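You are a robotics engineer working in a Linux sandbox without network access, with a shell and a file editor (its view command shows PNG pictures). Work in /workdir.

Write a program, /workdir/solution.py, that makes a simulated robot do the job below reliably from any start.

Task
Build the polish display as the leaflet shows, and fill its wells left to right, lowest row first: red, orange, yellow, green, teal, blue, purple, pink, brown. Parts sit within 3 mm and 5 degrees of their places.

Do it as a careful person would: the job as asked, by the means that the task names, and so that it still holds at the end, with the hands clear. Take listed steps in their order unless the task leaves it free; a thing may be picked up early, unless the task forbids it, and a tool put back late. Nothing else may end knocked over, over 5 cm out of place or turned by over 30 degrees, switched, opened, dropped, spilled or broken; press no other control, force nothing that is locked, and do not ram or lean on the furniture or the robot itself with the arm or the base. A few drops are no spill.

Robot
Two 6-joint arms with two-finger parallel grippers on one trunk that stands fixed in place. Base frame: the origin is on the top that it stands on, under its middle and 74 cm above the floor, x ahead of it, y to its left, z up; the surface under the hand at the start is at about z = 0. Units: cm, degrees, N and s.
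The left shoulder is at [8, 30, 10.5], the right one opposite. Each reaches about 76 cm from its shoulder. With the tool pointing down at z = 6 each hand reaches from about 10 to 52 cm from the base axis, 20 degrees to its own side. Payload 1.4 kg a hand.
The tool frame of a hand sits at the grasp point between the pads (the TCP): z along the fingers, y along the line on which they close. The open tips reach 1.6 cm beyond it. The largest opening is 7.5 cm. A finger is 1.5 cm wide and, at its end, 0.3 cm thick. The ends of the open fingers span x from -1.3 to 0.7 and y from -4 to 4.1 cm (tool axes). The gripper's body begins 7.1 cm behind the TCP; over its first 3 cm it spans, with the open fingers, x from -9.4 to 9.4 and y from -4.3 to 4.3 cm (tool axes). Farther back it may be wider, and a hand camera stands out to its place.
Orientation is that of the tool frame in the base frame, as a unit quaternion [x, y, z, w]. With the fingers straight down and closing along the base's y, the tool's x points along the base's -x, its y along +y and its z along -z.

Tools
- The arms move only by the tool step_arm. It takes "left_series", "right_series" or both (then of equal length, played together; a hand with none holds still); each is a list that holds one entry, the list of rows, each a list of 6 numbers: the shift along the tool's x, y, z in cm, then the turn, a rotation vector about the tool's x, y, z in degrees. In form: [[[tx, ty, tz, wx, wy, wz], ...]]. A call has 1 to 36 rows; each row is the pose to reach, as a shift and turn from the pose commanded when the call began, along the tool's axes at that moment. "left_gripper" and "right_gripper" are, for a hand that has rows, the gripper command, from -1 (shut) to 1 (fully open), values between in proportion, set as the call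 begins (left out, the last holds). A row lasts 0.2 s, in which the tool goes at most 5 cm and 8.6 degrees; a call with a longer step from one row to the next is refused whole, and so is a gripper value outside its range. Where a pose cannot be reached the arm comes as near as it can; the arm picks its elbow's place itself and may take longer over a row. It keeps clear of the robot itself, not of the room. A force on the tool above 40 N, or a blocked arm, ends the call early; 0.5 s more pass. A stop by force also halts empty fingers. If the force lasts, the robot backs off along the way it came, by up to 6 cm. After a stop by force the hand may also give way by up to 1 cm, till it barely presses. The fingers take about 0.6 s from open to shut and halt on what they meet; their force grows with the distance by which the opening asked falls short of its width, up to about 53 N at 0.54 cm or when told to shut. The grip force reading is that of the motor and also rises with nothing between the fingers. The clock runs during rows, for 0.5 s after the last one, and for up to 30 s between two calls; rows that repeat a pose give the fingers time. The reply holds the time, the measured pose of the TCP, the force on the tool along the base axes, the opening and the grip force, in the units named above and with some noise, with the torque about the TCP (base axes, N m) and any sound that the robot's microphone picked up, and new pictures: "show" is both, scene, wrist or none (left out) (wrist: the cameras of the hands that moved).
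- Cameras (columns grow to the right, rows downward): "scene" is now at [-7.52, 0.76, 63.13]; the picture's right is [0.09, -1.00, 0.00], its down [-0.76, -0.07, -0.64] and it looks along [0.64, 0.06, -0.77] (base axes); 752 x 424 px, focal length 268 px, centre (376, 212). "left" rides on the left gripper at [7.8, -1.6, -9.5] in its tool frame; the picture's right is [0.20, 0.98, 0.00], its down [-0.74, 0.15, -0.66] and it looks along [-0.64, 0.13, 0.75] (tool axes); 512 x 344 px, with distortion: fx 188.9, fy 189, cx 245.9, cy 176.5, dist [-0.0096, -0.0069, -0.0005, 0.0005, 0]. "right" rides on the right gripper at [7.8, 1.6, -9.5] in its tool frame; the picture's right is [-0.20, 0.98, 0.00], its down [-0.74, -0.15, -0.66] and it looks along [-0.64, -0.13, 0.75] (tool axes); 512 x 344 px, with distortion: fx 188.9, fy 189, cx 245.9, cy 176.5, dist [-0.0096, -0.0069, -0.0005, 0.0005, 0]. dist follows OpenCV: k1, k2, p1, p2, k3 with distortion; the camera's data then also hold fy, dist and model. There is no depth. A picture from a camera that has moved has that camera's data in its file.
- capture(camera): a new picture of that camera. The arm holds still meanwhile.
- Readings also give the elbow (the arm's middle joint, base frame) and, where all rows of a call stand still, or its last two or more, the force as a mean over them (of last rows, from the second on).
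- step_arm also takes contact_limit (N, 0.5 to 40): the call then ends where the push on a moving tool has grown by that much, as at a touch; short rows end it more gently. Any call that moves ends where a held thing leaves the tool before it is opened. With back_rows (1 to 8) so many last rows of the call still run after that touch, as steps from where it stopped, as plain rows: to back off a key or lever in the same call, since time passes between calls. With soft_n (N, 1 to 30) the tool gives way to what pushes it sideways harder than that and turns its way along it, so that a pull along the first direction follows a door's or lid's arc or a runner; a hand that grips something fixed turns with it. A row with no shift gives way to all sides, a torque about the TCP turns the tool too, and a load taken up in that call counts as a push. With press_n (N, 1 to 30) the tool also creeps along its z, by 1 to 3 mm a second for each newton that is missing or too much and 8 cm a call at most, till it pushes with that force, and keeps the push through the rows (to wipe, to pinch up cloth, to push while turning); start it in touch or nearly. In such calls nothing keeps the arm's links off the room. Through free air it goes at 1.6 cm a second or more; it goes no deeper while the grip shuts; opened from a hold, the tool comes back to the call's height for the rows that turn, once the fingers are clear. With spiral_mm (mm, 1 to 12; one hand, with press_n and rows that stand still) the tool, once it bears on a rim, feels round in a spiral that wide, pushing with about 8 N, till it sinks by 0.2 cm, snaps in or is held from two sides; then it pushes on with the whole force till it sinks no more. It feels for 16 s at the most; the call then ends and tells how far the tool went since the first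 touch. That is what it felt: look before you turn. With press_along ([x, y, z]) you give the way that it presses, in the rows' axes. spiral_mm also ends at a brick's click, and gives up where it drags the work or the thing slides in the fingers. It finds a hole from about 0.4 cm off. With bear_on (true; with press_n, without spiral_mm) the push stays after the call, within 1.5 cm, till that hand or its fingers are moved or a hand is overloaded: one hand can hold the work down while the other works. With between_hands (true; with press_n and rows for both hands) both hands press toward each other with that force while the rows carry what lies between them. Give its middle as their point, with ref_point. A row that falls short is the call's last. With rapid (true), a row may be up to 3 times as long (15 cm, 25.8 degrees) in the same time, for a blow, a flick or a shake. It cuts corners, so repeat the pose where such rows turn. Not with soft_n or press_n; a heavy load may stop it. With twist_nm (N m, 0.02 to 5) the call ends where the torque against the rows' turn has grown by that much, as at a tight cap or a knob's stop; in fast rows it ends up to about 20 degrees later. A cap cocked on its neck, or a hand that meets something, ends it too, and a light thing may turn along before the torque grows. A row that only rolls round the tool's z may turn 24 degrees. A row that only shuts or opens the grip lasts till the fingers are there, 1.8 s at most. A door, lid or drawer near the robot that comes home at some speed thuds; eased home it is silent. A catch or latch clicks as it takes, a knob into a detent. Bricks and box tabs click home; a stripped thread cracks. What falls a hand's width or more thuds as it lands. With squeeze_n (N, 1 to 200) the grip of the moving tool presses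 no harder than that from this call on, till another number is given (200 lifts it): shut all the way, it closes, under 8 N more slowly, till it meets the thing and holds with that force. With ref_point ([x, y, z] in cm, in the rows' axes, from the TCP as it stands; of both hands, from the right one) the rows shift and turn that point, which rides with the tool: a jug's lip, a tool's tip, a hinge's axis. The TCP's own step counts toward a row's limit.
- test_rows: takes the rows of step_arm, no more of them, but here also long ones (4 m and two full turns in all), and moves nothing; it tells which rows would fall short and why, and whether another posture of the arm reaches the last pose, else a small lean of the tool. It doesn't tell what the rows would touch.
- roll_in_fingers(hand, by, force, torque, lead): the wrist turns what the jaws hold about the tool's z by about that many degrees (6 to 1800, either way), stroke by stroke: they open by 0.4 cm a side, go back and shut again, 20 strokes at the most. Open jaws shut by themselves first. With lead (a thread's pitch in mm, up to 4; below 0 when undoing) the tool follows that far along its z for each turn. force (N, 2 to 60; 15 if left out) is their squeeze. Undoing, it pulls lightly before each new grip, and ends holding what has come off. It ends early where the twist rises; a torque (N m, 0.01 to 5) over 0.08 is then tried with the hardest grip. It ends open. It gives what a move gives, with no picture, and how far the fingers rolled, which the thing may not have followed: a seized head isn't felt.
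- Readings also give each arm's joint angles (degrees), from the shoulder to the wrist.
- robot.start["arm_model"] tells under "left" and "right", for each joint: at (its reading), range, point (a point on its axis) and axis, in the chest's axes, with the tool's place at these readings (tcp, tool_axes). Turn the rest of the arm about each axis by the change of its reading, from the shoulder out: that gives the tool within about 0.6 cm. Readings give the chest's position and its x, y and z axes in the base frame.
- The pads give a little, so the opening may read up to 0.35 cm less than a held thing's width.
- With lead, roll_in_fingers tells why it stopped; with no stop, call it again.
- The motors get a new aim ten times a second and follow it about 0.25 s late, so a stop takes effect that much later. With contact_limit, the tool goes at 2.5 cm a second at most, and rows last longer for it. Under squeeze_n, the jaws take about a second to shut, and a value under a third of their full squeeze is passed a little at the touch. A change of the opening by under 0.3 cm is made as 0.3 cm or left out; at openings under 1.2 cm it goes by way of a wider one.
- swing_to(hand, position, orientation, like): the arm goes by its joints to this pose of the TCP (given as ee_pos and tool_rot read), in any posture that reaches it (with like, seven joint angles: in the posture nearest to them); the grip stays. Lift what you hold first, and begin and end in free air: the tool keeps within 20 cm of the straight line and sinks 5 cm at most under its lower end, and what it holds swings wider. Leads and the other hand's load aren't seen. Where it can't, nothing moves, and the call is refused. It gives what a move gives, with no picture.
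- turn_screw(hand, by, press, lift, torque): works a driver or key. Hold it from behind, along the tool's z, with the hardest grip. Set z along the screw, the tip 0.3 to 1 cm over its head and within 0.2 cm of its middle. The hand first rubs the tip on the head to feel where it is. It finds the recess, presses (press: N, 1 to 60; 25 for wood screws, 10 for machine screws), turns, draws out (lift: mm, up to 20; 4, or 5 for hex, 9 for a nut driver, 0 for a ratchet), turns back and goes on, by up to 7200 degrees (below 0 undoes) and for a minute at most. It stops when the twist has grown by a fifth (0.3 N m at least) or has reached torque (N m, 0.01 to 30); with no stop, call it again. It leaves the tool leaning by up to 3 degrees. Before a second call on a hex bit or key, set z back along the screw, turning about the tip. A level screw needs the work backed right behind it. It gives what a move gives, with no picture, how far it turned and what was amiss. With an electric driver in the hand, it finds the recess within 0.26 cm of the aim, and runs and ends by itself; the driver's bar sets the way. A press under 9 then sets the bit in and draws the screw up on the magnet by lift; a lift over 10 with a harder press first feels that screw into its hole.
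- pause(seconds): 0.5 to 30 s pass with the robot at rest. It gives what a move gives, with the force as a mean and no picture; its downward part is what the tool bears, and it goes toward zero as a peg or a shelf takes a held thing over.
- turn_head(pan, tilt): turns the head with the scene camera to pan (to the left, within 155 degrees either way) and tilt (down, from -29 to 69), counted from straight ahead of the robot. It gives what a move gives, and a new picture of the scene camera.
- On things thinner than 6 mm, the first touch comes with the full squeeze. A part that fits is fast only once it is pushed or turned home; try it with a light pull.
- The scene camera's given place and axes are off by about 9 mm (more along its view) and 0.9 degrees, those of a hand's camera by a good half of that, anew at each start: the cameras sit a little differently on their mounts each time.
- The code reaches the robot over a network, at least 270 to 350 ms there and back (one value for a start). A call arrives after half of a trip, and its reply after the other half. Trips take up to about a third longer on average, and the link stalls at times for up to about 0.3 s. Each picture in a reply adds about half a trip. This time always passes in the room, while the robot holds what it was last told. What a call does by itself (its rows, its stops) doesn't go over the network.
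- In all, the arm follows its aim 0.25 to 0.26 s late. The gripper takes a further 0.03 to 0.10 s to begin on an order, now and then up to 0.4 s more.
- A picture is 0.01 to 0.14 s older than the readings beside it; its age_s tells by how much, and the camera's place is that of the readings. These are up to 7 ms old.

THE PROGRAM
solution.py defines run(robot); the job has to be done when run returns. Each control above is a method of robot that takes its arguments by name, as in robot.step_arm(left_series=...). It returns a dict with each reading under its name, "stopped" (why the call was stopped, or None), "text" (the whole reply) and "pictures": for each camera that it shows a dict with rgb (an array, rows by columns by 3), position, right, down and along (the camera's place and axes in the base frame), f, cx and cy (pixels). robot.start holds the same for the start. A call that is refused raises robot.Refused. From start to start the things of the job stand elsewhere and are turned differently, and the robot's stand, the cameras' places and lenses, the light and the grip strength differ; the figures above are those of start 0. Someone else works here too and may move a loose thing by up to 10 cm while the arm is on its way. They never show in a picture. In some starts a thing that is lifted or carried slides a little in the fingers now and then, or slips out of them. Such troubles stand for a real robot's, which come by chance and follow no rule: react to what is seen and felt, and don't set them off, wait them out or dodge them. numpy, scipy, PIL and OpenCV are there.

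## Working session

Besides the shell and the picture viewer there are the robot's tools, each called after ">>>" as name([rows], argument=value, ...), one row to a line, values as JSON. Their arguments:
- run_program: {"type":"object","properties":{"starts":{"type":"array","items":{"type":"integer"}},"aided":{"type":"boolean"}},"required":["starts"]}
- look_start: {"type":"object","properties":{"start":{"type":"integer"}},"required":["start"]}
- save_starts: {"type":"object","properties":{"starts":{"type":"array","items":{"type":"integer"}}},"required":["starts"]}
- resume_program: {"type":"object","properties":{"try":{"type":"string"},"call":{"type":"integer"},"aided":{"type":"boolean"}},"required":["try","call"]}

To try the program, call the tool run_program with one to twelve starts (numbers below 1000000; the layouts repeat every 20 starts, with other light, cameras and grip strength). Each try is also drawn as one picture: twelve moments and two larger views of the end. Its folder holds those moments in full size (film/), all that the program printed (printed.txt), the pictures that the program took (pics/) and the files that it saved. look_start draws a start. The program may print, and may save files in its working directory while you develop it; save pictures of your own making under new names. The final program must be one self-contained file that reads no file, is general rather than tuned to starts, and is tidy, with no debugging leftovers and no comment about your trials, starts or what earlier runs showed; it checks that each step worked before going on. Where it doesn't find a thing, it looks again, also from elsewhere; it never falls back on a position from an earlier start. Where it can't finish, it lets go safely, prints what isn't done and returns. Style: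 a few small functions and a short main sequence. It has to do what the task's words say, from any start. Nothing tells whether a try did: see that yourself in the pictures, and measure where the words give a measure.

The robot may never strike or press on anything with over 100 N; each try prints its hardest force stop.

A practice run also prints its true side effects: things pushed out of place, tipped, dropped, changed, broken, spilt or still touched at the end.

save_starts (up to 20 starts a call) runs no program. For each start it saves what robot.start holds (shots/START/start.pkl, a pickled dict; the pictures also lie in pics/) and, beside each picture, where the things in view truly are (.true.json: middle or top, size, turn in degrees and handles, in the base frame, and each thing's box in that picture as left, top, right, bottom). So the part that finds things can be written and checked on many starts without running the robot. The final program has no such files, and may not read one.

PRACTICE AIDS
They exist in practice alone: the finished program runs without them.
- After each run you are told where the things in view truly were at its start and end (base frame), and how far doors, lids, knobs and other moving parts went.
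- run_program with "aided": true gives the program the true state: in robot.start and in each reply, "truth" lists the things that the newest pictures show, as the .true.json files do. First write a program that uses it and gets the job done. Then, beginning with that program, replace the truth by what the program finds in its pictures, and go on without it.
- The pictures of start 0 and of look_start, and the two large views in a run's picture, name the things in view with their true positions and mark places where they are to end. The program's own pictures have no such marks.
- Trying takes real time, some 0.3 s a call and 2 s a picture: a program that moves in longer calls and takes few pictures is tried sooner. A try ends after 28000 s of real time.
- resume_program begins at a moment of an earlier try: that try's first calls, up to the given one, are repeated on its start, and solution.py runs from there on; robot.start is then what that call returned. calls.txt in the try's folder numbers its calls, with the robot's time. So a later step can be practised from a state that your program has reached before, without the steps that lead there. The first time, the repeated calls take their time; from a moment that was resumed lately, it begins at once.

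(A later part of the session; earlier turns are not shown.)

```bash
cd /workdir && wc -l dev/src/*.py && cat dev/src/10_poses.py dev/src/20_shapes.py dev/src/25_kinds.py
```

```text
  125 dev/src/10_poses.py
  147 dev/src/20_shapes.py
   91 dev/src/25_kinds.py
  183 dev/src/30_vision.py
  180 dev/src/40_world.py
  176 dev/src/50_robot.py
  160 dev/src/60_plan.py
  104 dev/src/65_grips.py
  155 dev/src/70_skills.py
   33 dev/src/90_main.py
 1354 total
"""Builds the polish display and fills its wells.

Every part is followed in the pictures by its edges, in one Kalman filter that also learns where the
arms and cameras truly are. Grips, views and paths are planned against that model of the table.
Lengths are in cm. A part's frame lies at the middle of its underside, with x to the back, y to the
left and z up as it sits in the finished display.
"""
import itertools

import cv2
import numpy as np
from scipy.optimize import linear_sum_assignment
from scipy.spatial import ConvexHull
from scipy.spatial.transform import Rotation

inv, norm = np.linalg.inv, np.linalg.norm
X, Y, Z = np.eye(3)
DEG = np.pi / 180
RANDOM = np.random.default_rng(0)


# ---------------------------------------------------------------- poses

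def pose(rotation, position):
    T = np.eye(4)
    T[:3, :3], T[:3, 3] = rotation, position
    return T


def shift(x=0., y=0., z=0.):
    """The pose of a shift; arrays give an array of poses."""
    T = np.zeros(np.broadcast(x, y, z).shape + (4, 4)) + np.eye(4)
    T[..., 0, 3], T[..., 1, 3], T[..., 2, 3] = x, y, z
    return T


def turn(axis, degrees):
    """The turn about a unit axis; an array of angles gives an array of poses."""
    a = np.asarray(degrees, float)[..., None, None] * DEG
    K = np.zeros((4, 4))
    K[:3, :3] = np.cross(np.eye(3), axis)
    return np.eye(4) + np.sin(a) * K + (1 - np.cos(a)) * (K @ K)


def about(point, T):
    """The motion T, with its turn taken about the point."""
    return shift(*point) @ T @ shift(*-np.asarray(point, float))


def to_pose(step):
    """The pose of a step: a shift and a rotation vector in radians."""
    return pose(cv2.Rodrigues(np.array(step[3:], float))[0], step[:3])


def to_step(T):
    return np.r_[T[:3, 3], Rotation.from_matrix(T[:3, :3]).as_rotvec()]


def adjoint(T):
    R = T[:3, :3]
    return np.block([[R, np.cross(T[:3, 3], R.T).T], [np.zeros((3, 3)), R]])


def apply(T, points):
    return np.asarray(points, float) @ np.swapaxes(T[..., :3, :3], -1, -2) + (T[..., None, :3, 3] if T.ndim > 2 else T[:3, 3])


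def unit(v):
    return v / (norm(v, axis=-1, keepdims=True) + 1e-12)


def gap(A, B):
    """How far apart two poses are, in cm and in degrees."""
    step = to_step(inv(A) @ B)
    return norm(step[:3]), norm(step[3:]) / DEG


def between(A, B, cm=1., degrees=3.):
    """Poses on the straight way from A to B, without A, in steps no longer than given."""
    step = to_step(inv(A) @ B)
    n = int(max(norm(step[:3]) / cm, norm(step[3:]) / DEG / degrees)) + 1
    return [A @ to_pose(step * i / n) for i in range(1, n + 1)]


def spread(cm, degrees):
    """Six standard deviations of a pose, each given once or for x, y and z."""
    return np.r_[np.ones(3) * cm, np.ones(3) * degrees * DEG]


# ---------------------------------------------------------------- the arms' build

DOWN = turn(Y, 180)
UPPER_ARM, FOREARM, WRIST = 26.4, 25.23, 7.39
LINKS = (shift(6, 0, 10.5), shift(x=2), shift(z=UPPER_ARM), shift(x=FOREARM), shift(z=-WRIST), shift())
AXES = (Z, Y, Y, Y, X, Z)
TOOL = DOWN @ shift(4.4, 0, 16.64)
JOINT_LOW = np.array([-130, -80, -78, -164.2, -88, -118])
JOINT_HIGH = np.array([130, 118, 71.2, 11.7, 88, 118])
SHOULDER_Y = 30.


def chain(joints, side):
    """The frames of the six links and of the tool; side is 1 for the left arm and -1 for the right."""
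    frames = [shift(y=side * SHOULDER_Y)]
    for i, (link, axis) in enumerate(zip(LINKS, AXES)):
        frames.append(frames[-1] @ link @ turn(axis, joints[..., i]))
    return frames[1:] + [frames[-1] @ TOOL]


def solve_joints(tool, side):
    """The joint angles of a tool pose or an array of them; NaN where it is out of reach."""
    wrist = tool @ inv(TOOL)
    x, y, z = np.moveaxis(wrist[..., :3, 3] - (6, side * SHOULDER_Y, 10.5), -1, 0)
    heading = np.arctan2(y, x)
    M = turn(Z, -heading / DEG) @ wrist
    lean = np.arctan2(M[..., 0, 2], M[..., 2, 2])
    x, z = np.hypot(x, y) - 2 + WRIST * np.sin(lean), z + WRIST * np.cos(lean)
    with np.errstate(invalid='ignore'):
        bend = np.arccos((x * x + z * z - UPPER_ARM ** 2 - FOREARM ** 2) / (2 * UPPER_ARM * FOREARM))
    shoulder = np.arctan2(x, z) - np.arctan2(FOREARM * np.sin(bend), UPPER_ARM + FOREARM * np.cos(bend))
    elbow = bend - np.pi / 2
    return np.stack([heading, shoulder, elbow, lean - shoulder - elbow, -np.arcsin(np.clip(M[..., 1, 2], -1, 1)),
                     np.arctan2(M[..., 1, 0], M[..., 1, 1])], -1) / DEG


# ---------------------------------------------------------------- shapes

def box(x, y, z):
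    """A box from its three ranges; a single number is a size about zero."""
    return np.array([(-r / 2, r / 2) if np.isscalar(r) else r for r in (x, y, z)], float)


def corners(b):
    return np.array(list(itertools.product(*b)))


def planes(points):
    """The six faces of a box or wedge with these corners, as rows (normal, offset)."""
    return np.unique(ConvexHull(points).equations.round(4), axis=0)


def spaced(low, high, step):
    return np.linspace(low, high, max(2, int(np.ceil((high - low) / step)) + 1))


def skin(boxes, step=.8):
    """Points all over the faces of boxes."""
    grids = [np.stack(np.meshgrid(*(spaced(*r, step) for r in b), indexing='ij'), -1).reshape(-1, 3) for b in boxes]
    return np.vstack([g[((g == b[:, 0]) | (g == b[:, 1])).any(1)] for g, b in zip(grids, boxes)])


def edge(a, b, face1, face2, radius=0., tone=0, rim=0, step=.3):
    """Points along an edge, as rows: place, direction, the normals of its two faces, its rounding, the index of
    the tone that it bounds, and whether it is a rim (seen on face 1, which is lighter than what lies toward face 2)
    or shows only as an outline."""
    a, b = np.array(a, float), np.array(b, float)
    n = max(2, round(norm(b - a) / step))
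    places = a + (b - a) * ((np.arange(n)[:, None] + 1) / (n + 1))
    return np.c_[places, np.tile(np.r_[unit(b - a), face1, face2, radius, tone, rim], (n, 1))]


def outline(boxes, radius=0., step=.3):
    """The outer edges of boxes that touch each other."""
    rows = []
    for b in boxes:
        for k, s, t in itertools.product(range(3), (0, 1), (0, 1)):
            i, j = (k + 1) % 3, (k + 2) % 3
            ends = np.zeros((2, 3))
            ends[:, k] = b[k] + (radius, -radius)
            ends[:, i], ends[:, j] = b[i, s] - (2 * s - 1) * radius, b[j, t] - (2 * t - 1) * radius
            e = edge(*ends, np.eye(3)[i] * (2 * s - 1), np.eye(3)[j] * (2 * t - 1), radius, step=step)
            touching = sum(((e[:, :3] > o[:, 0] - .1) & (e[:, :3] < o[:, 1] + .1)).all(1) for o in boxes)
            rows.append(e[touching == 1])
    return np.vstack(rows)


def rim(x, y, length, width, z, hole, inset=0., step=.3):
    """The edges of a rectangle on a light top: the top's own border, or that of a darker hole in it."""
    rows = []
    for out, reach, along, half in ((X, length / 2, Y, width / 2), (Y, width / 2, X, length / 2)):
        for s in (-1, 1):
            middle, run = (x, y, z) + s * reach * out, (half - inset) * along
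            rows.append(edge(middle - run, middle + run, Z, -s * out if hole else s * out, rim=1, step=step))
    return np.vstack(rows)


def cylinder(radius, low, high, tone):
    """The outline of an upright cylinder and of its top."""
    rows = [edge((0, 0, low), (0, 0, high), a, b, radius, tone) for a, b in ((X, Y), (Y, -X), (-X, -Y), (-Y, X))]
    for out in turn(Z, np.arange(0, 360, 20))[:, :3, 0]:
        rows.append([np.r_[radius * out + high * Z, np.cross(Z, out), Z, out, 0, tone, 0]])
    return np.vstack(rows)


class Shape:
    def __init__(self, boxes, edges):
        self.boxes, self.edges = np.array(boxes), np.vstack(edges)
        self.planes = np.array([planes(corners(b)) for b in boxes])
        self.balls = np.pad(skin(boxes), ((0, 0), (0, 1)))
        self.bounds = np.c_[self.boxes[..., 0].min(0), self.boxes[..., 1].max(0)]
        self.middle = self.bounds.mean(1)


SLOT_Y, SLOT_FLOOR, FOOT_TOP, TRAY_TOP = 8.8, .5, 1.8, .8
WELL_FLOOR, SHELF_TOP, BOTTLE_SHOULDER = .4, 1.6, 3.2
WELL_Y = (5.2, 0., -5.2)
# The steps of a panel from front to back: their ends and height, and the middle, length and top of the tab on each.
STEPS = ((-9.2, -7.4, 2.1, -8.4, .8, 3.4), (-7.4, -2.4, 3.5, -4.9, 2., 4.8), (-2.4, 2.6, 7., .1, 2., 8.3),
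         (2.6, 7.6, 10.5, 5.1, 2., 11.8), (7.6, 9.2, 18.8, 8.4, .8, 20.1))
PANEL_BOXES = [b for front, back, height, x, length, top in STEPS for b in (
    box((front, back), .8, (0, height)), box((x - length / 2, x + length / 2), .8, (height, top)))]
BOTTLE_BODY, BOTTLE_CAP = box(2.6, 2.6, (0, BOTTLE_SHOULDER)), box(1.4, 1.4, (BOTTLE_SHOULDER, 6.4))
POLE, RACK = box((-9, 2.5), 7, (0, 70)), box(21, 5.6, (-1, 1.8))

FOOT = Shape([box(20, 22, (0, FOOT_TOP))],
             [rim(0, 0, 20, 22, FOOT_TOP, False, .6, .8), edge((-9.24, -4.5, FOOT_TOP), (-9.24, 4.5, FOOT_TOP), Z, -X, rim=1, step=.6)]
             + [rim(0, y, 18.44, .84, FOOT_TOP, True, step=.4) for y in (-SLOT_Y, SLOT_Y)])
PANEL = Shape(PANEL_BOXES, [outline(PANEL_BOXES)])
SHELF = Shape([box(4.2, 20.6, (0, SHELF_TOP))],
              [rim(0, 0, 4.2, 20.6, SHELF_TOP, False, .3, .5)] + [rim(0, y, 2.68, 2.68, SHELF_TOP, True, step=.4) for y in WELL_Y]
              + [rim(0, y, 2.06, .86, SHELF_TOP, True) for y in (-SLOT_Y, SLOT_Y)])
RAIL = Shape([box(1.6, 20.6, (0, 1.8))], [outline([box(1.6, 20.6, (0, 1.8))], .08)])
HEADER = Shape([box(1.6, 20.6, (0, 3.6))], [outline([box(1.6, 20.6, (0, 3.6))], .08)])
BOTTLE = Shape([BOTTLE_BODY, BOTTLE_CAP], [outline([BOTTLE_BODY], .2, .2), cylinder(.7, BOTTLE_SHOULDER + .3, 6.4, 1)])

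# The finger on the tool's +y side, with its inner face at y = 0: its sections from tip to root, each as z, the
# far and the near x, and the inner and the outer y; and the line that its camera sees around it.
FINGER_SECTIONS = np.array([(1.55, -.6, .6, 0, .27), (-1.2, -3.3, .6, 0, .75), (-5, -8, .7, .3, 2.4), (-7.1, -9.4, .7, .3, 2.4)])
FINGER_LINE = np.array([(-3.27, .1, -1.5), (-.6, 0, 1.55), (.6, 0, 1.52), (.6, .27, 1.52), (.6, .75, -1.17), (.6, 2, -4.2)])
FULL_OPENING = 7.5


def finger_edges(opening):
    """The outline of both fingers, in the form that seen_edges() gives."""
    inward = ((1, 1, -1), (0, 1, -1), -Z, -Y, -Y)
    rows = np.vstack([edge(a, b, way, (0, 0, 0), step=.2)[:, :10] for a, b, way in zip(FINGER_LINE, FINGER_LINE[1:], inward)])
    rows[:, 1] += opening / 2
    return np.vstack([rows, rows * np.r_[np.tile((1, -1, 1), 3), 1]])


class Body:
    """A moving part of the robot: solids that hide and block, and balls (middle, radius) that may bump."""

    def __init__(self, solids, balls):
        self.planes, self.balls = np.array([planes(points) for points in solids]), np.array(balls, float)


def finger(side):
    def section(z, far, near, inner, outer, step):
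        return [(x, side * y, z, 0) for x in spaced(far, near, step) for y in spaced(inner, outer, step)]
    pairs = list(zip(FINGER_SECTIONS, FINGER_SECTIONS[1:]))
    return Body([np.array(section(*a, 99) + section(*b, 99))[:, :3] for a, b in pairs],
                [ball for a, b in pairs for cut in np.linspace(a, b, 4) for ball in section(*cut, .8 if a[0] > 0 else 1.3)])


def rods(*specs):
    """A body of rods, each given by its two ends and its radius."""
    return Body([corners(np.c_[np.minimum(a, b) - r, np.maximum(a, b) + r]) for a, b, r in specs],
                [(*p, r) for a, b, r in specs for p in np.linspace(a, b, int(1.5 * norm(np.subtract(b, a)) / r) + 1)])


FINGERS = {1: finger(1), -1: finger(-1)}
PALM_BOX = box((-9.4, .7), 9.4, (-10, -6.1))
PALM = Body([corners(PALM_BOX)], np.pad(skin([PALM_BOX], 1.3), ((0, 0), (0, 1)), constant_values=.4))
CAMERA_MOUNT = {s: pose(Rotation.from_matrix([(.2025 * s, -.7391, -.6424), (.9793, .1525 * s, .1333 * s), (0, -.656, .7547)]).as_matrix(),
                        (7.78, -1.615 * s, -9.5)) for s in (1, -1)}
CAMERA_BODY = {s: rods(((8.7, -1.8 * s, -10.5), (8.7, -1.8 * s, -10.5), 2.1), ((0, -s, -11.7), (7, -s, -11.7), 1.2)) for s in (1, -1)}
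# The links, by the index of their frame in chain().
LINK_BODIES = {0: rods(((0, 0, -7), (0, 0, 0), 5.5)), 1: rods(((0, 0, 2), (0, 0, UPPER_ARM), 4.5)), 2: rods(((0, 0, .7), (FOREARM, 0, .7), 4.2)),
               3: rods(((4, 0, -WRIST), (7, 0, -WRIST), 3.6)), 5: rods(((0, 0, 1), (0, 0, -5), 3.2))}


# ---------------------------------------------------------------- how each kind of part is held and put in

# The tool's pose in the part, the width between the pads, whether the pads lie on flat faces, and the cost of
# the grip for carrying the part and for putting it in.
GRIP = np.dtype([('pose', float, (4, 4)), ('width', float), ('flat', bool), ('carrying', float), ('inserting', float)])
PAD = np.array([(x, 0, z) for z in np.arange(-1.1, 1.5, .25) for x in np.arange(z - 2.05, .6, .25)])


def hand_bodies(tool, opening, side):
    """The parts of a hand with their poses."""
    return [(FINGERS[s], tool @ shift(y=s * opening / 2)) for s in (1, -1)] + [(PALM, tool), (CAMERA_BODY[side], tool)]


def pinches(boxes, axis, width, spots, depths, flat=True):
    """Grips from all round a closing axis, with the finger tips some depth beyond a spot (x, y, z, cost of inserting)."""
    across = pose(Rotation.align_vectors([axis], [Y])[0].as_matrix(), 0)
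    rows = []
    for spot, depth, roll, angle in itertools.product(spots, depths, (0, 180), range(0, 360, 15)):
        T = shift(*spot[:3]) @ across @ turn(Y, angle) @ turn(Z, roll) @ shift(z=depth - 1.55)
        pad = apply(T, PAD)
        area = .0625 * np.any([((pad > b[:, 0]) & (pad < b[:, 1])).all(1) for b in boxes], axis=0).sum()
        if area > 1.3:
            weakness = 3 / area + (0 if flat else .5)
            rows.append((T, width, flat, weakness + .05 * norm(spot[:2]), weakness + spot[3] + 3 * (1 + T[2, 2])))
    return np.array(rows, GRIP)


def keyed(lead, keys):
    """A way through keys: the rows that it takes, a shift, and turns about x, y and z at the leading point."""
    keys = np.array(keys, float)
    values = np.vstack([keys[:1, 1:]] + [np.linspace(a[1:], b[1:], int(b[0]) + 1)[1:] for a, b in zip(keys, keys[1:])])
    x, y, z, about_x, about_y, about_z = values.T
    return shift(x, y, z) @ about(lead, turn(Z, about_z) @ turn(X, about_x) @ turn(Y, about_y))


def panel_ways():
    """A rear corner dips into the slot and is pushed to its side and its end; then the panel is righted."""
    return [keyed((9.2, -.4 * s, 0), [
        (0, -.5, .35 * s, 2.7, 7 * s, 4, 0), (4, -.5, .35 * s, .9, 7 * s, 4, 0), (8, -.5, -s, .7, 7 * s, 4, 0), (5, -.5, 0, .2, 0, 4, 0),
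        (4, .6, 0, .2, 0, 4, 0), (6, .5, 0, -.2, 0, -.5, 0), (3, 0, 0, -.4, 0, 0, 0)]) for s in (1, -1)]


def plate_ways(tab, inset, tilt, end):
    """Tilted, the plate lands on the tabs' front edges and is swept sideways till they catch; it is pushed back
    against them, with a waggle that brings both ends home, and levelled."""
    return [keyed((-tab / 2, 0, 0), [
        (0, -inset, 0, 2.8, 0, -tilt, 0), (4, -inset, 0, 1.05, 0, -tilt, 0), (3, -inset, .6, 1, 0, -tilt, 0), (5, -inset, -.6, .9, 0, -tilt, 0),
        (4, -inset, .4, .8, 0, -tilt, 0), (2, -inset, 0, .8, 0, -tilt, 0), (4, .5, 0, .7, 0, -tilt, .7), (3, .5, 0, .6, 0, -tilt, -.7),
        (5, .4, 0, .4, 0, -2, 0), (3, 0, 0, end, 0, -1.5, 0)])]


def bottle_ways():
    """Tilted, a corner dips into the well and is pushed into the well's corner; then the bottle is righted."""
    return [keyed((1.3 * a, 1.3 * b, 0), [
        (0, -.35 * a, -.35 * b, 2.7, -7 * b, 7 * a, 0), (4, -.35 * a, -.35 * b, .8, -7 * b, 7 * a, 0), (5, .4 * a, .6 * b, .6, -7 * b, 7 * a, 0),
        (6, .4 * a, .6 * b, .4, 0, 0, 0), (3, 0, 0, .1, 0, 0, 0), (2, 0, 0, -.2, 0, 0, 0)]) for a in (1, -1) for b in (1, -1)]


class Kind:
    """A kind of part: the turns that leave it the same, the ways it can lie, its grips, its ways into a seat, and the
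    room that the hand needs there."""

    def __init__(self, shape, turns, rests, grips=(), ways=(), room=.1):
        self.shape, self.room = shape, room
        self.ways = np.array([way @ turn(Z, 360 * k / turns) for way in ways for k in range(turns)])
        self.span = 360 / turns
        self.rests = [shift(z=-apply(T, shape.balls[:, :3])[:, 2].min()) @ T @ shift(*-shape.middle * (1, 1, 0)) for T in rests]
        self.grips = np.concatenate(grips) if grips else None


def bar_grips(shape, depths):
    (_, width), _, (_, height) = shape.bounds
    spots = [(0, y, height / 2, cost) for y, cost in ((0, 0), (2.6, 1), (-2.6, 1), (6.5, np.inf), (-6.5, np.inf))]
    return [pinches(shape.boxes, X, 2 * width, spots, depths), pinches(shape.boxes, Z, height, spots, (.25, .55))]


UPRIGHT = np.eye(4)
ROLLED = [UPRIGHT, turn(Y, 90), turn(Y, -90), turn(Y, 180)]
FEET = Kind(FOOT, 1, [UPRIGHT])
PANELS = Kind(PANEL, 1, [UPRIGHT, turn(X, 90), turn(X, -90)],
              [pinches(PANEL_BOXES, Y, .8, [(3.6, 0, 6.3, 0), (5, 0, 7.5, .5), (-4.5, 0, 1.8, np.inf), (8.4, 0, 14, np.inf)], (1.55,)),
               pinches(PANEL_BOXES, X, 1.6, [(8.4, 0, 12.8, np.inf), (8.4, 0, 14.5, np.inf)], (.25, .55))], panel_ways())
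SHELVES = Kind(SHELF, 2, ROLLED, bar_grips(SHELF, (.25, .45)), plate_ways(2, .5, 8, -.2))
RAILS = Kind(RAIL, 2, ROLLED, bar_grips(RAIL, (.25, .5)), plate_ways(.8, .3, 14, .3), -.45)
HEADERS = Kind(HEADER, 1, ROLLED, bar_grips(HEADER, (.25, 1.)), plate_ways(.8, .3, 14, -.1))
BOTTLES = Kind(BOTTLE, 4, [UPRIGHT, turn(Y, 90)],
               [pinches([BOTTLE_BODY], axis, 2.6, [(0, 0, 2.3, 0), (0, 0, 1.4, .5)], (.4, .9)) for axis in (X, Y)]
               + [pinches([BOTTLE_CAP], axis, 1.4, [(0, 0, 4.9, 1.5)], (.8, 1.3), False) for axis in turn(Z, np.arange(0, 180, 22.5))[:, :3, 0]],
               bottle_ways())
```

```bash
cd /workdir && cat dev/src/30_vision.py dev/src/40_world.py
```

```text
# ---------------------------------------------------------------- pictures

# Hue in degrees, its tolerance, and the saturation at which a colour begins.
HUES = {'red': (0, 11, .55), 'orange': (22, 8, .66), 'yellow': (51, 8, .62), 'green': (122, 20, .5), 'teal': (183, 16, .5),
        'blue': (228, 16, .5), 'purple': (283, 18, .5), 'pink': (336, 16, .25), 'brown': (22, 13, .55), 'gold': (41, 10, .66)}


def ramp(value, middle, width):
    return np.clip((value - middle) / width + .5, 0, 1)


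def sample(image, pixels):
    """The image's values at an array of pixels, zero outside it."""
    flat = pixels.reshape(-1, 2).astype(np.float32)
    rows = np.resize(flat, (len(flat) // 1024 + 1, 1024, 2))
    values = cv2.remap(image, rows, None, cv2.INTER_LINEAR).reshape(-1, *image.shape[2:])
    return values[:len(flat)].reshape(pixels.shape[:-1] + image.shape[2:])


class Picture:
    def __init__(self, data, camera):
        self.camera = camera
        self.focal, self.centre = np.array([data['f'], data.get('fy', data['f'])]), np.array([data['cx'], data['cy']])
        self.distortion = np.array(data.get('dist', np.zeros(5)), float)
        rgb = data['rgb'].astype(np.float32)
        self.size = np.array(rgb.shape[1::-1])
        plain = rgb[(rgb.min(2) > .72 * rgb.max(2)) & (rgb.min(2) > 60)]
        cast = np.median(plain / plain.mean(1, keepdims=True), 0) if len(plain) > 500 else 1
        self.rgb = (rgb / cast * 200 / np.percentile(rgb.mean(2), 97)).astype(np.float32)
        self.hsv = cv2.cvtColor(self.rgb, cv2.COLOR_RGB2HSV)
        self.cache = {}

    def project(self, points):
        """The pixels of points in the camera's frame."""
        x, y = np.moveaxis(points[..., :2] / np.maximum(points[..., 2:], .5), -1, 0)
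        k1, k2, p1, p2, k3 = self.distortion
        r = np.minimum(x * x + y * y, 3.5)
        scale = 1 + r * (k1 + r * (k2 + r * k3))
        bent = x * scale + 2 * p1 * x * y + p2 * (r + 2 * x * x), y * scale + p1 * (r + 2 * y * y) + 2 * p2 * x * y
        return np.stack(bent, -1) * self.focal + self.centre

    def rays(self, pixels):
        flat = cv2.undistortPoints(((pixels - self.centre) / self.focal).reshape(-1, 1, 2), np.eye(3), self.distortion)
        return np.c_[flat[:, 0], np.ones(len(flat))]

    def contains(self, points, border=3):
        pixels = self.project(points)
        return (pixels > border).all(-1) & (pixels < self.size - 1 - border).all(-1) & (points[..., 2] > 2)

    def tone(self, name):
        """How much each pixel has of a tone, from 0 to about 1."""
        if name not in self.cache:
            hue, saturation, value = np.moveaxis(self.hsv, 2, 0)
            if name == 'white':
                amount = self.rgb.min(2) / 160
            elif name == 'black':
                amount = 1 - self.rgb[..., 1] / 130
            else:
                middle, tolerance, least = HUES[name]
                off = np.abs((hue - middle + 180) % 360 - 180)
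                amount = ramp(-off, -tolerance, tolerance) * ramp(saturation, least, .25) * ramp(value, 30, 30)
                if name in ('brown', 'orange'):
                    amount = amount * ramp(value * (1 if name == 'orange' else -1), 115 if name == 'orange' else -115, 50)
            self.cache[name] = amount.astype(np.float32)
        return self.cache[name]

    def slopes(self, name, blur):
        """The gradient of a tone, or with no name of the colours, scaled so that a step of 1 gives about 1."""
        if (name, blur) not in self.cache:
            image = cv2.GaussianBlur(self.tone(name) if name else self.rgb / 200, (0, 0), blur)
            self.cache[name, blur] = [cv2.Sobel(image, -1, *d) * np.hypot(blur, .8) * .31 for d in ((1, 0), (0, 1))]
        return self.cache[name, blur]

    def slope(self, name, blur, pixels, normals):
        du, dv = (sample(image, pixels) for image in self.slopes(name, blur))
        return du * normals[..., 0] + dv * normals[..., 1] if name else du * normals[..., :1] + dv * normals[..., 1:]


def hidden(eye, points, solids):
    """Which points lie in or behind convex solids, given by their planes."""
    at_eye = solids[..., :3] @ eye + solids[..., 3]
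    rate = (solids[..., :3] @ (points - eye).T).astype(np.float32)
    with np.errstate(divide='ignore', invalid='ignore'):
        crossing = -at_eye[..., None].astype(np.float32) / rate
    enter = np.where(rate < 0, crossing, 0).max(1)
    leave = np.where(rate >= 0, crossing, 1).min(1)
    return ((np.maximum(enter, 0) < np.minimum(leave, 1))).any(0)


def grown(solids, margin):
    return solids - (0, 0, 0, margin)


def seen_edges(shape, eye):
    """The edge points of a shape that show from the eye: place, direction, way toward more of the tone, tone index."""
    e = shape.edges
    place, along, face1, face2, radius, is_rim = e[:, :3], e[:, 3:6], e[:, 6:9], e[:, 9:12], e[:, 12:13], e[:, 14] > 0
    view = unit(eye - place)
    facing1, facing2 = (face1 * view).sum(1), (face2 * view).sum(1)
    out = unit(np.cross(along, view))
    out *= np.sign((out * (face1 + face2)).sum(1))[:, None]
    out[is_rim] = face2[is_rim]
    place = place + radius * out
    shows = np.where(is_rim, facing1 > .15, facing1 * facing2 < 0) & (np.abs((along * view).sum(1)) < .97)
    shows[shows] = ~hidden(eye, place[shows] + .03 * out[shows], grown(shape.planes, -.05 - .6 * radius.max()))
    return np.c_[place, along, -out, e[:, 13]][shows]


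class EdgeFit:
    """Fits the pose of a shape before a camera to one picture, from a guess and its covariance."""

    def __init__(self, picture, edges, tones, guess, covariance):
        self.picture, self.tones, self.guess, self.covariance = picture, tones, guess, covariance
        pixels = picture.project(apply(guess, edges[:, :3]))
        self.edges = edges[np.unique(np.c_[pixels // 2.5, edges[:, 6:9].round()], axis=0, return_index=True)[1]]

    def lay(self, step):
        """The edges' pixels, their normals and the pixels' derivatives by a further step."""
        T, project, places = self.guess @ to_pose(step), self.picture.project, self.edges[:, :3]
        points = apply(T, places)
        pixels = project(points)
        by_shift = np.stack([(project(points + .01 * d) - pixels) * 100 for d in T[:3, :3].T], -1)
        along, inward = (np.einsum('nij,nj->ni', by_shift, self.edges[:, k:k + 3]) for k in (3, 6))
        normals = unit(along[:, ::-1] * (1, -1))
        normals *= np.sign((normals * inward).sum(1))[:, None]
        return pixels, normals, np.concatenate([by_shift, np.cross(places[:, None], by_shift)], -1)

    def tone_slope(self, blur, pixels, normals):
        slope = np.zeros(pixels.shape[:-1], np.float32)
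        for index, tone in enumerate(self.tones):
            these = self.edges[:, 9] == index
            if these.any():
                slope[these] = self.picture.slope(tone, blur, pixels[these], normals[these, None])
        return slope

    def starts(self):
        """The likeliest few steps, found by drawing from the covariance and closing in."""
        pixels, normals, derivative = self.lay(np.zeros(6))
        root = np.linalg.cholesky(self.covariance + np.eye(6) * 1e-12)
        moves = derivative @ root
        doubt = np.sqrt((moves ** 2).sum((1, 2)).mean())
        if doubt < 1.2:
            return [np.zeros(6)]
        draws = RANDOM.normal(size=(int(min(2500, 150 * doubt)), 6)) * 1.2
        for blur in (3, 2, 1.2)[int(doubt < 5):]:
            slope = self.tone_slope(blur, pixels[:, None] + np.swapaxes(moves @ draws.T, 1, 2), normals)
            best = draws[np.argsort(.3 * (draws ** 2).sum(1) - np.tanh(slope * 5).sum(0))[:25]]
            draws = np.vstack([best, best[RANDOM.integers(25, size=500)] + RANDOM.normal(size=(500, 6)) * min(.5, .8 * blur / doubt)])
        return [root @ draw for draw in best[[0, 2, 8]]]

    def offsets(self, pixels, normals, reach):
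        """How far along each normal the picture's edge lies, and how clear it is (0 to 1)."""
        d = np.arange(-reach - 1, reach + 1.1, .5)
        line = pixels[:, None] + d[:, None] * normals[:, None]
        slope = self.tone_slope(.7, line, normals)
        strength = slope if self.tones[0] in ('white', 'black') else norm(self.picture.slope(None, .7, line, normals[:, None]), axis=-1)
        before, peak, after = strength[:, :-4], strength[:, 2:-2], strength[:, 4:]
        is_peak = (peak >= strength[:, 1:-3]) & (peak > strength[:, 3:-1])
        clear = np.minimum(slope[:, 2:-2], peak * 2) * is_peak
        pick = np.arange(len(pixels)), (clear * np.exp(-.5 * (d[2:-2] / reach) ** 2)).argmax(1)
        fine = .5 * (before - after)[pick] / np.minimum((before - 2 * peak + after)[pick], -1e-6)
        return d[2:-2][pick[1]] + np.clip(fine, -.5, .5), ramp(clear[pick], .11, .14)

    def settle(self, step):
        """From a first step: the share of the edges found, and the fit's information matrix and vector."""
        prior = inv(self.covariance + np.eye(6) * 1e-12)
        for reach in (3.5, 2.5, 2, 1.5):
            pixels, normals, derivative = self.lay(step)
            offset, clear = self.offsets(pixels, normals, reach)
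            rows = np.einsum('ni,nij->nj', normals, derivative)
            target = offset + rows @ step
            for _ in range(3):
                miss = target - rows @ step
                weight = clear / (1 + (miss / (.4 * reach)) ** 2) ** 2 / .6 ** 2
                information, vector = rows.T @ (rows * weight[:, None]), rows.T @ (weight * target)
                step = np.linalg.solve(information + prior, vector)
        found = (clear > .2) & (np.abs(target - rows @ step) < 1)
        return found.mean() - .3 * step @ prior @ step / len(found), information, vector, step

    def best(self):
        return max((self.settle(step) for step in self.starts()), key=lambda fit: fit[0])


# ---------------------------------------------------------------- the estimate of where everything is

class Filter:
    """One Kalman filter over the errors of all frames."""

    def __init__(self):
        self.covariance, self.blocks = np.zeros((0, 0)), []

    def add(self, owner, deviations):
        n, m = len(self.covariance), len(deviations)
        self.covariance = np.pad(self.covariance, (0, m))
        self.covariance[n:, n:] = np.diag(deviations ** 2)
        self.blocks.append((owner, slice(n, n + m)))
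        return slice(n, n + m)

    def fade(self, block, keep, deviations):
        """Keeps a share of what is known about a block and adds new doubt."""
        keep = np.ones(len(deviations)) * keep
        self.covariance[block] *= keep[:, None]
        self.covariance[:, block] *= keep
        self.covariance[block, block] += np.diag(deviations ** 2)

    def relation(self, frame, base):
        """The pose of a frame in a base, its derivative by the errors, and its covariance."""
        T = frame.pose()
        derivative = adjoint(inv(T)) @ (frame.twists() - base.twists())
        return inv(base.pose()) @ T, derivative, derivative @ self.covariance @ derivative.T

    def correct(self, derivative, information, vector):
        cross = self.covariance @ derivative.T
        gain = cross @ inv(np.eye(6) + information @ derivative @ cross)
        self.covariance -= gain @ information @ cross.T
        self.covariance = (self.covariance + self.covariance.T) / 2
        for owner, block in self.blocks:
            owner.nudge((gain @ vector)[block])

    def tie(self, frame, base, wanted, deviations):
        """Takes it as measured that a frame has the wanted pose in a base."""
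        T, derivative, _ = self.relation(frame, base)
        information = np.diag(deviations ** -2.)
        self.correct(derivative, information, information @ to_step(inv(T) @ wanted))


class Known:
    """A frame whose pose in the robot's base frame is not in doubt."""

    def __init__(self, filter):
        self.filter, self.place = filter, np.eye(4)

    def pose(self):
        return self.place

    def twists(self):
        return np.zeros((6, len(self.filter.covariance)))


class Frame:
    """An uncertain pose that rides on a parent."""

    def __init__(self, parent, local, deviations):
        self.filter, self.parent, self.local = parent.filter, parent, local
        self.block = self.filter.add(self, deviations)

    def pose(self):
        return self.parent.pose() @ self.local

    def twists(self):
        twists = self.parent.twists()
        twists[:, self.block] += adjoint(self.pose())
        return twists

    def nudge(self, step):
        self.local = self.local @ to_pose(step)

    def doubt(self, deviations, axes=None):
        """The covariance of deviations along the axes of another pose."""
        lever = np.eye(6) if axes is None else adjoint(inv(self.pose()) @ axes)
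        return lever @ np.diag(deviations ** 2) @ lever.T

    def loosen(self, deviations, axes=None):
        self.filter.covariance[self.block, self.block] += self.doubt(deviations, axes)

    def reset(self, parent, local, deviations):
        self.parent, self.local = parent, local
        self.filter.fade(self.block, 0, deviations)

    def attach(self, parent):
        """Lets the frame ride on another parent from where it is."""
        self.local, derivative, _ = self.filter.relation(self, parent)
        self.parent, covariance = parent, self.filter.covariance
        covariance[self.block] = derivative @ covariance
        covariance[:, self.block] = covariance @ derivative.T


class Thing(Frame):
    """A part. It lies on the ground, rides on the arm that holds it, or sits on its seat on the foot."""

    def __init__(self, ground, name, kind, tones):
        super().__init__(ground, np.eye(4), spread(0, 0))
        self.name, self.kind, self.shape, self.tones = name, kind, kind.shape, tones
        self.found, self.seat, self.misses = False, None, 0

    def solids(self):
        return self.shape.planes @ inv(self.pose())

    def middle(self):
        return apply(self.pose(), self.shape.middle)

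    def lowest(self):
        return apply(self.pose(), self.shape.balls[:, :3])[:, 2].min()


class Hand:
    """The true pose of a tool: its reading, with each joint off by an offset, a sag under weight and some play."""
    OFFSET = np.array([.7, .7, .9, 2., 2.2, 2.5])
    SAG = np.array([0, .03, .15, .2, .55, 1.])
    PLAY = np.array([.09, .05, .07, .1, .12, .18])
    MASSES = ((1, (0, 0, 13), 1.2), (2, (13, 0, 0), 1.), (3, (2, 0, -4), .4), (4, (0, 0, 0), .4), (6, (-3, 0, -9), .8))

    def __init__(self, ground, side):
        self.filter, self.side = ground.filter, side
        self.stand = Frame(ground, shift(6, side * SHOULDER_Y), spread(.15, .2))
        self.errors = np.r_[np.zeros(6), self.SAG, np.zeros(6)]
        self.block = self.filter.add(self, np.r_[self.OFFSET, self.SAG * .6, self.PLAY])
        self.joints = None

    def take(self, reading):
        """Takes a new reading of the tool's pose; the play is drawn anew in the joints that have moved."""
        joints = solve_joints(reading, self.side)
        if self.joints is not None:
            keep = np.exp(-np.abs(joints - self.joints) / 2.5)
            self.errors[12:] *= keep
            self.filter.fade(self.block, np.r_[np.ones(12), keep], np.r_[np.zeros(12), self.PLAY * np.sqrt(1 - keep ** 2)])
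        self.reading, self.joints, self.mix = reading, joints, self.mixing(joints)

    def mixing(self, joints):
        """The matrix that turns the errors into degrees at each joint."""
        frames, torques = chain(joints, self.side), np.zeros(6)
        for link, point, mass in self.MASSES:
            place = apply(frames[link], point)
            for j in range(min(link + 1, 6)):
                (x, y, _), axis = place - frames[j][:3, 3], frames[j][:3, :3] @ AXES[j]
                torques[j] += .098 * mass * (x * axis[1] - y * axis[0])
        return np.hstack([np.eye(6), np.diag(torques), np.eye(6)])

    def misplacement(self):
        return self.stand.pose() @ shift(-6, -self.side * SHOULDER_Y)

    def true_joints(self):
        return self.joints + self.mix @ self.errors

    def frames(self, joints=None):
        """The frames of the links and the tool, as they are or at other true joint angles."""
        return self.misplacement() @ np.array(chain(self.true_joints() if joints is None else joints, self.side))

    def pose(self):
        return self.frames()[6]

    def twists(self):
        frames = self.frames()[:6]
        axes = np.einsum('nij,nj->ni', frames[:, :3, :3], AXES)
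        twists = self.stand.twists()
        twists[:, self.block] = np.c_[np.cross(frames[:, :3, 3], axes), axes].T @ self.mix * DEG
        return twists

    def nudge(self, step):
        self.errors += step

    def solve(self, tools):
        """The true joint angles of true poses of the tool."""
        return solve_joints(inv(self.misplacement()) @ tools, self.side)

    def joint_room(self, joints):
        """Degrees left to the nearest joint limit."""
        joints = joints - self.errors[:6]
        return np.nan_to_num(np.minimum(joints - JOINT_LOW, JOINT_HIGH - joints).min(-1), nan=-99)

    def readings_at(self, joints):
        """The poses that the motors read at a series of true joint angles."""
        return chain(np.array([q - self.mixing(q) @ self.errors for q in joints]), self.side)[6]
```

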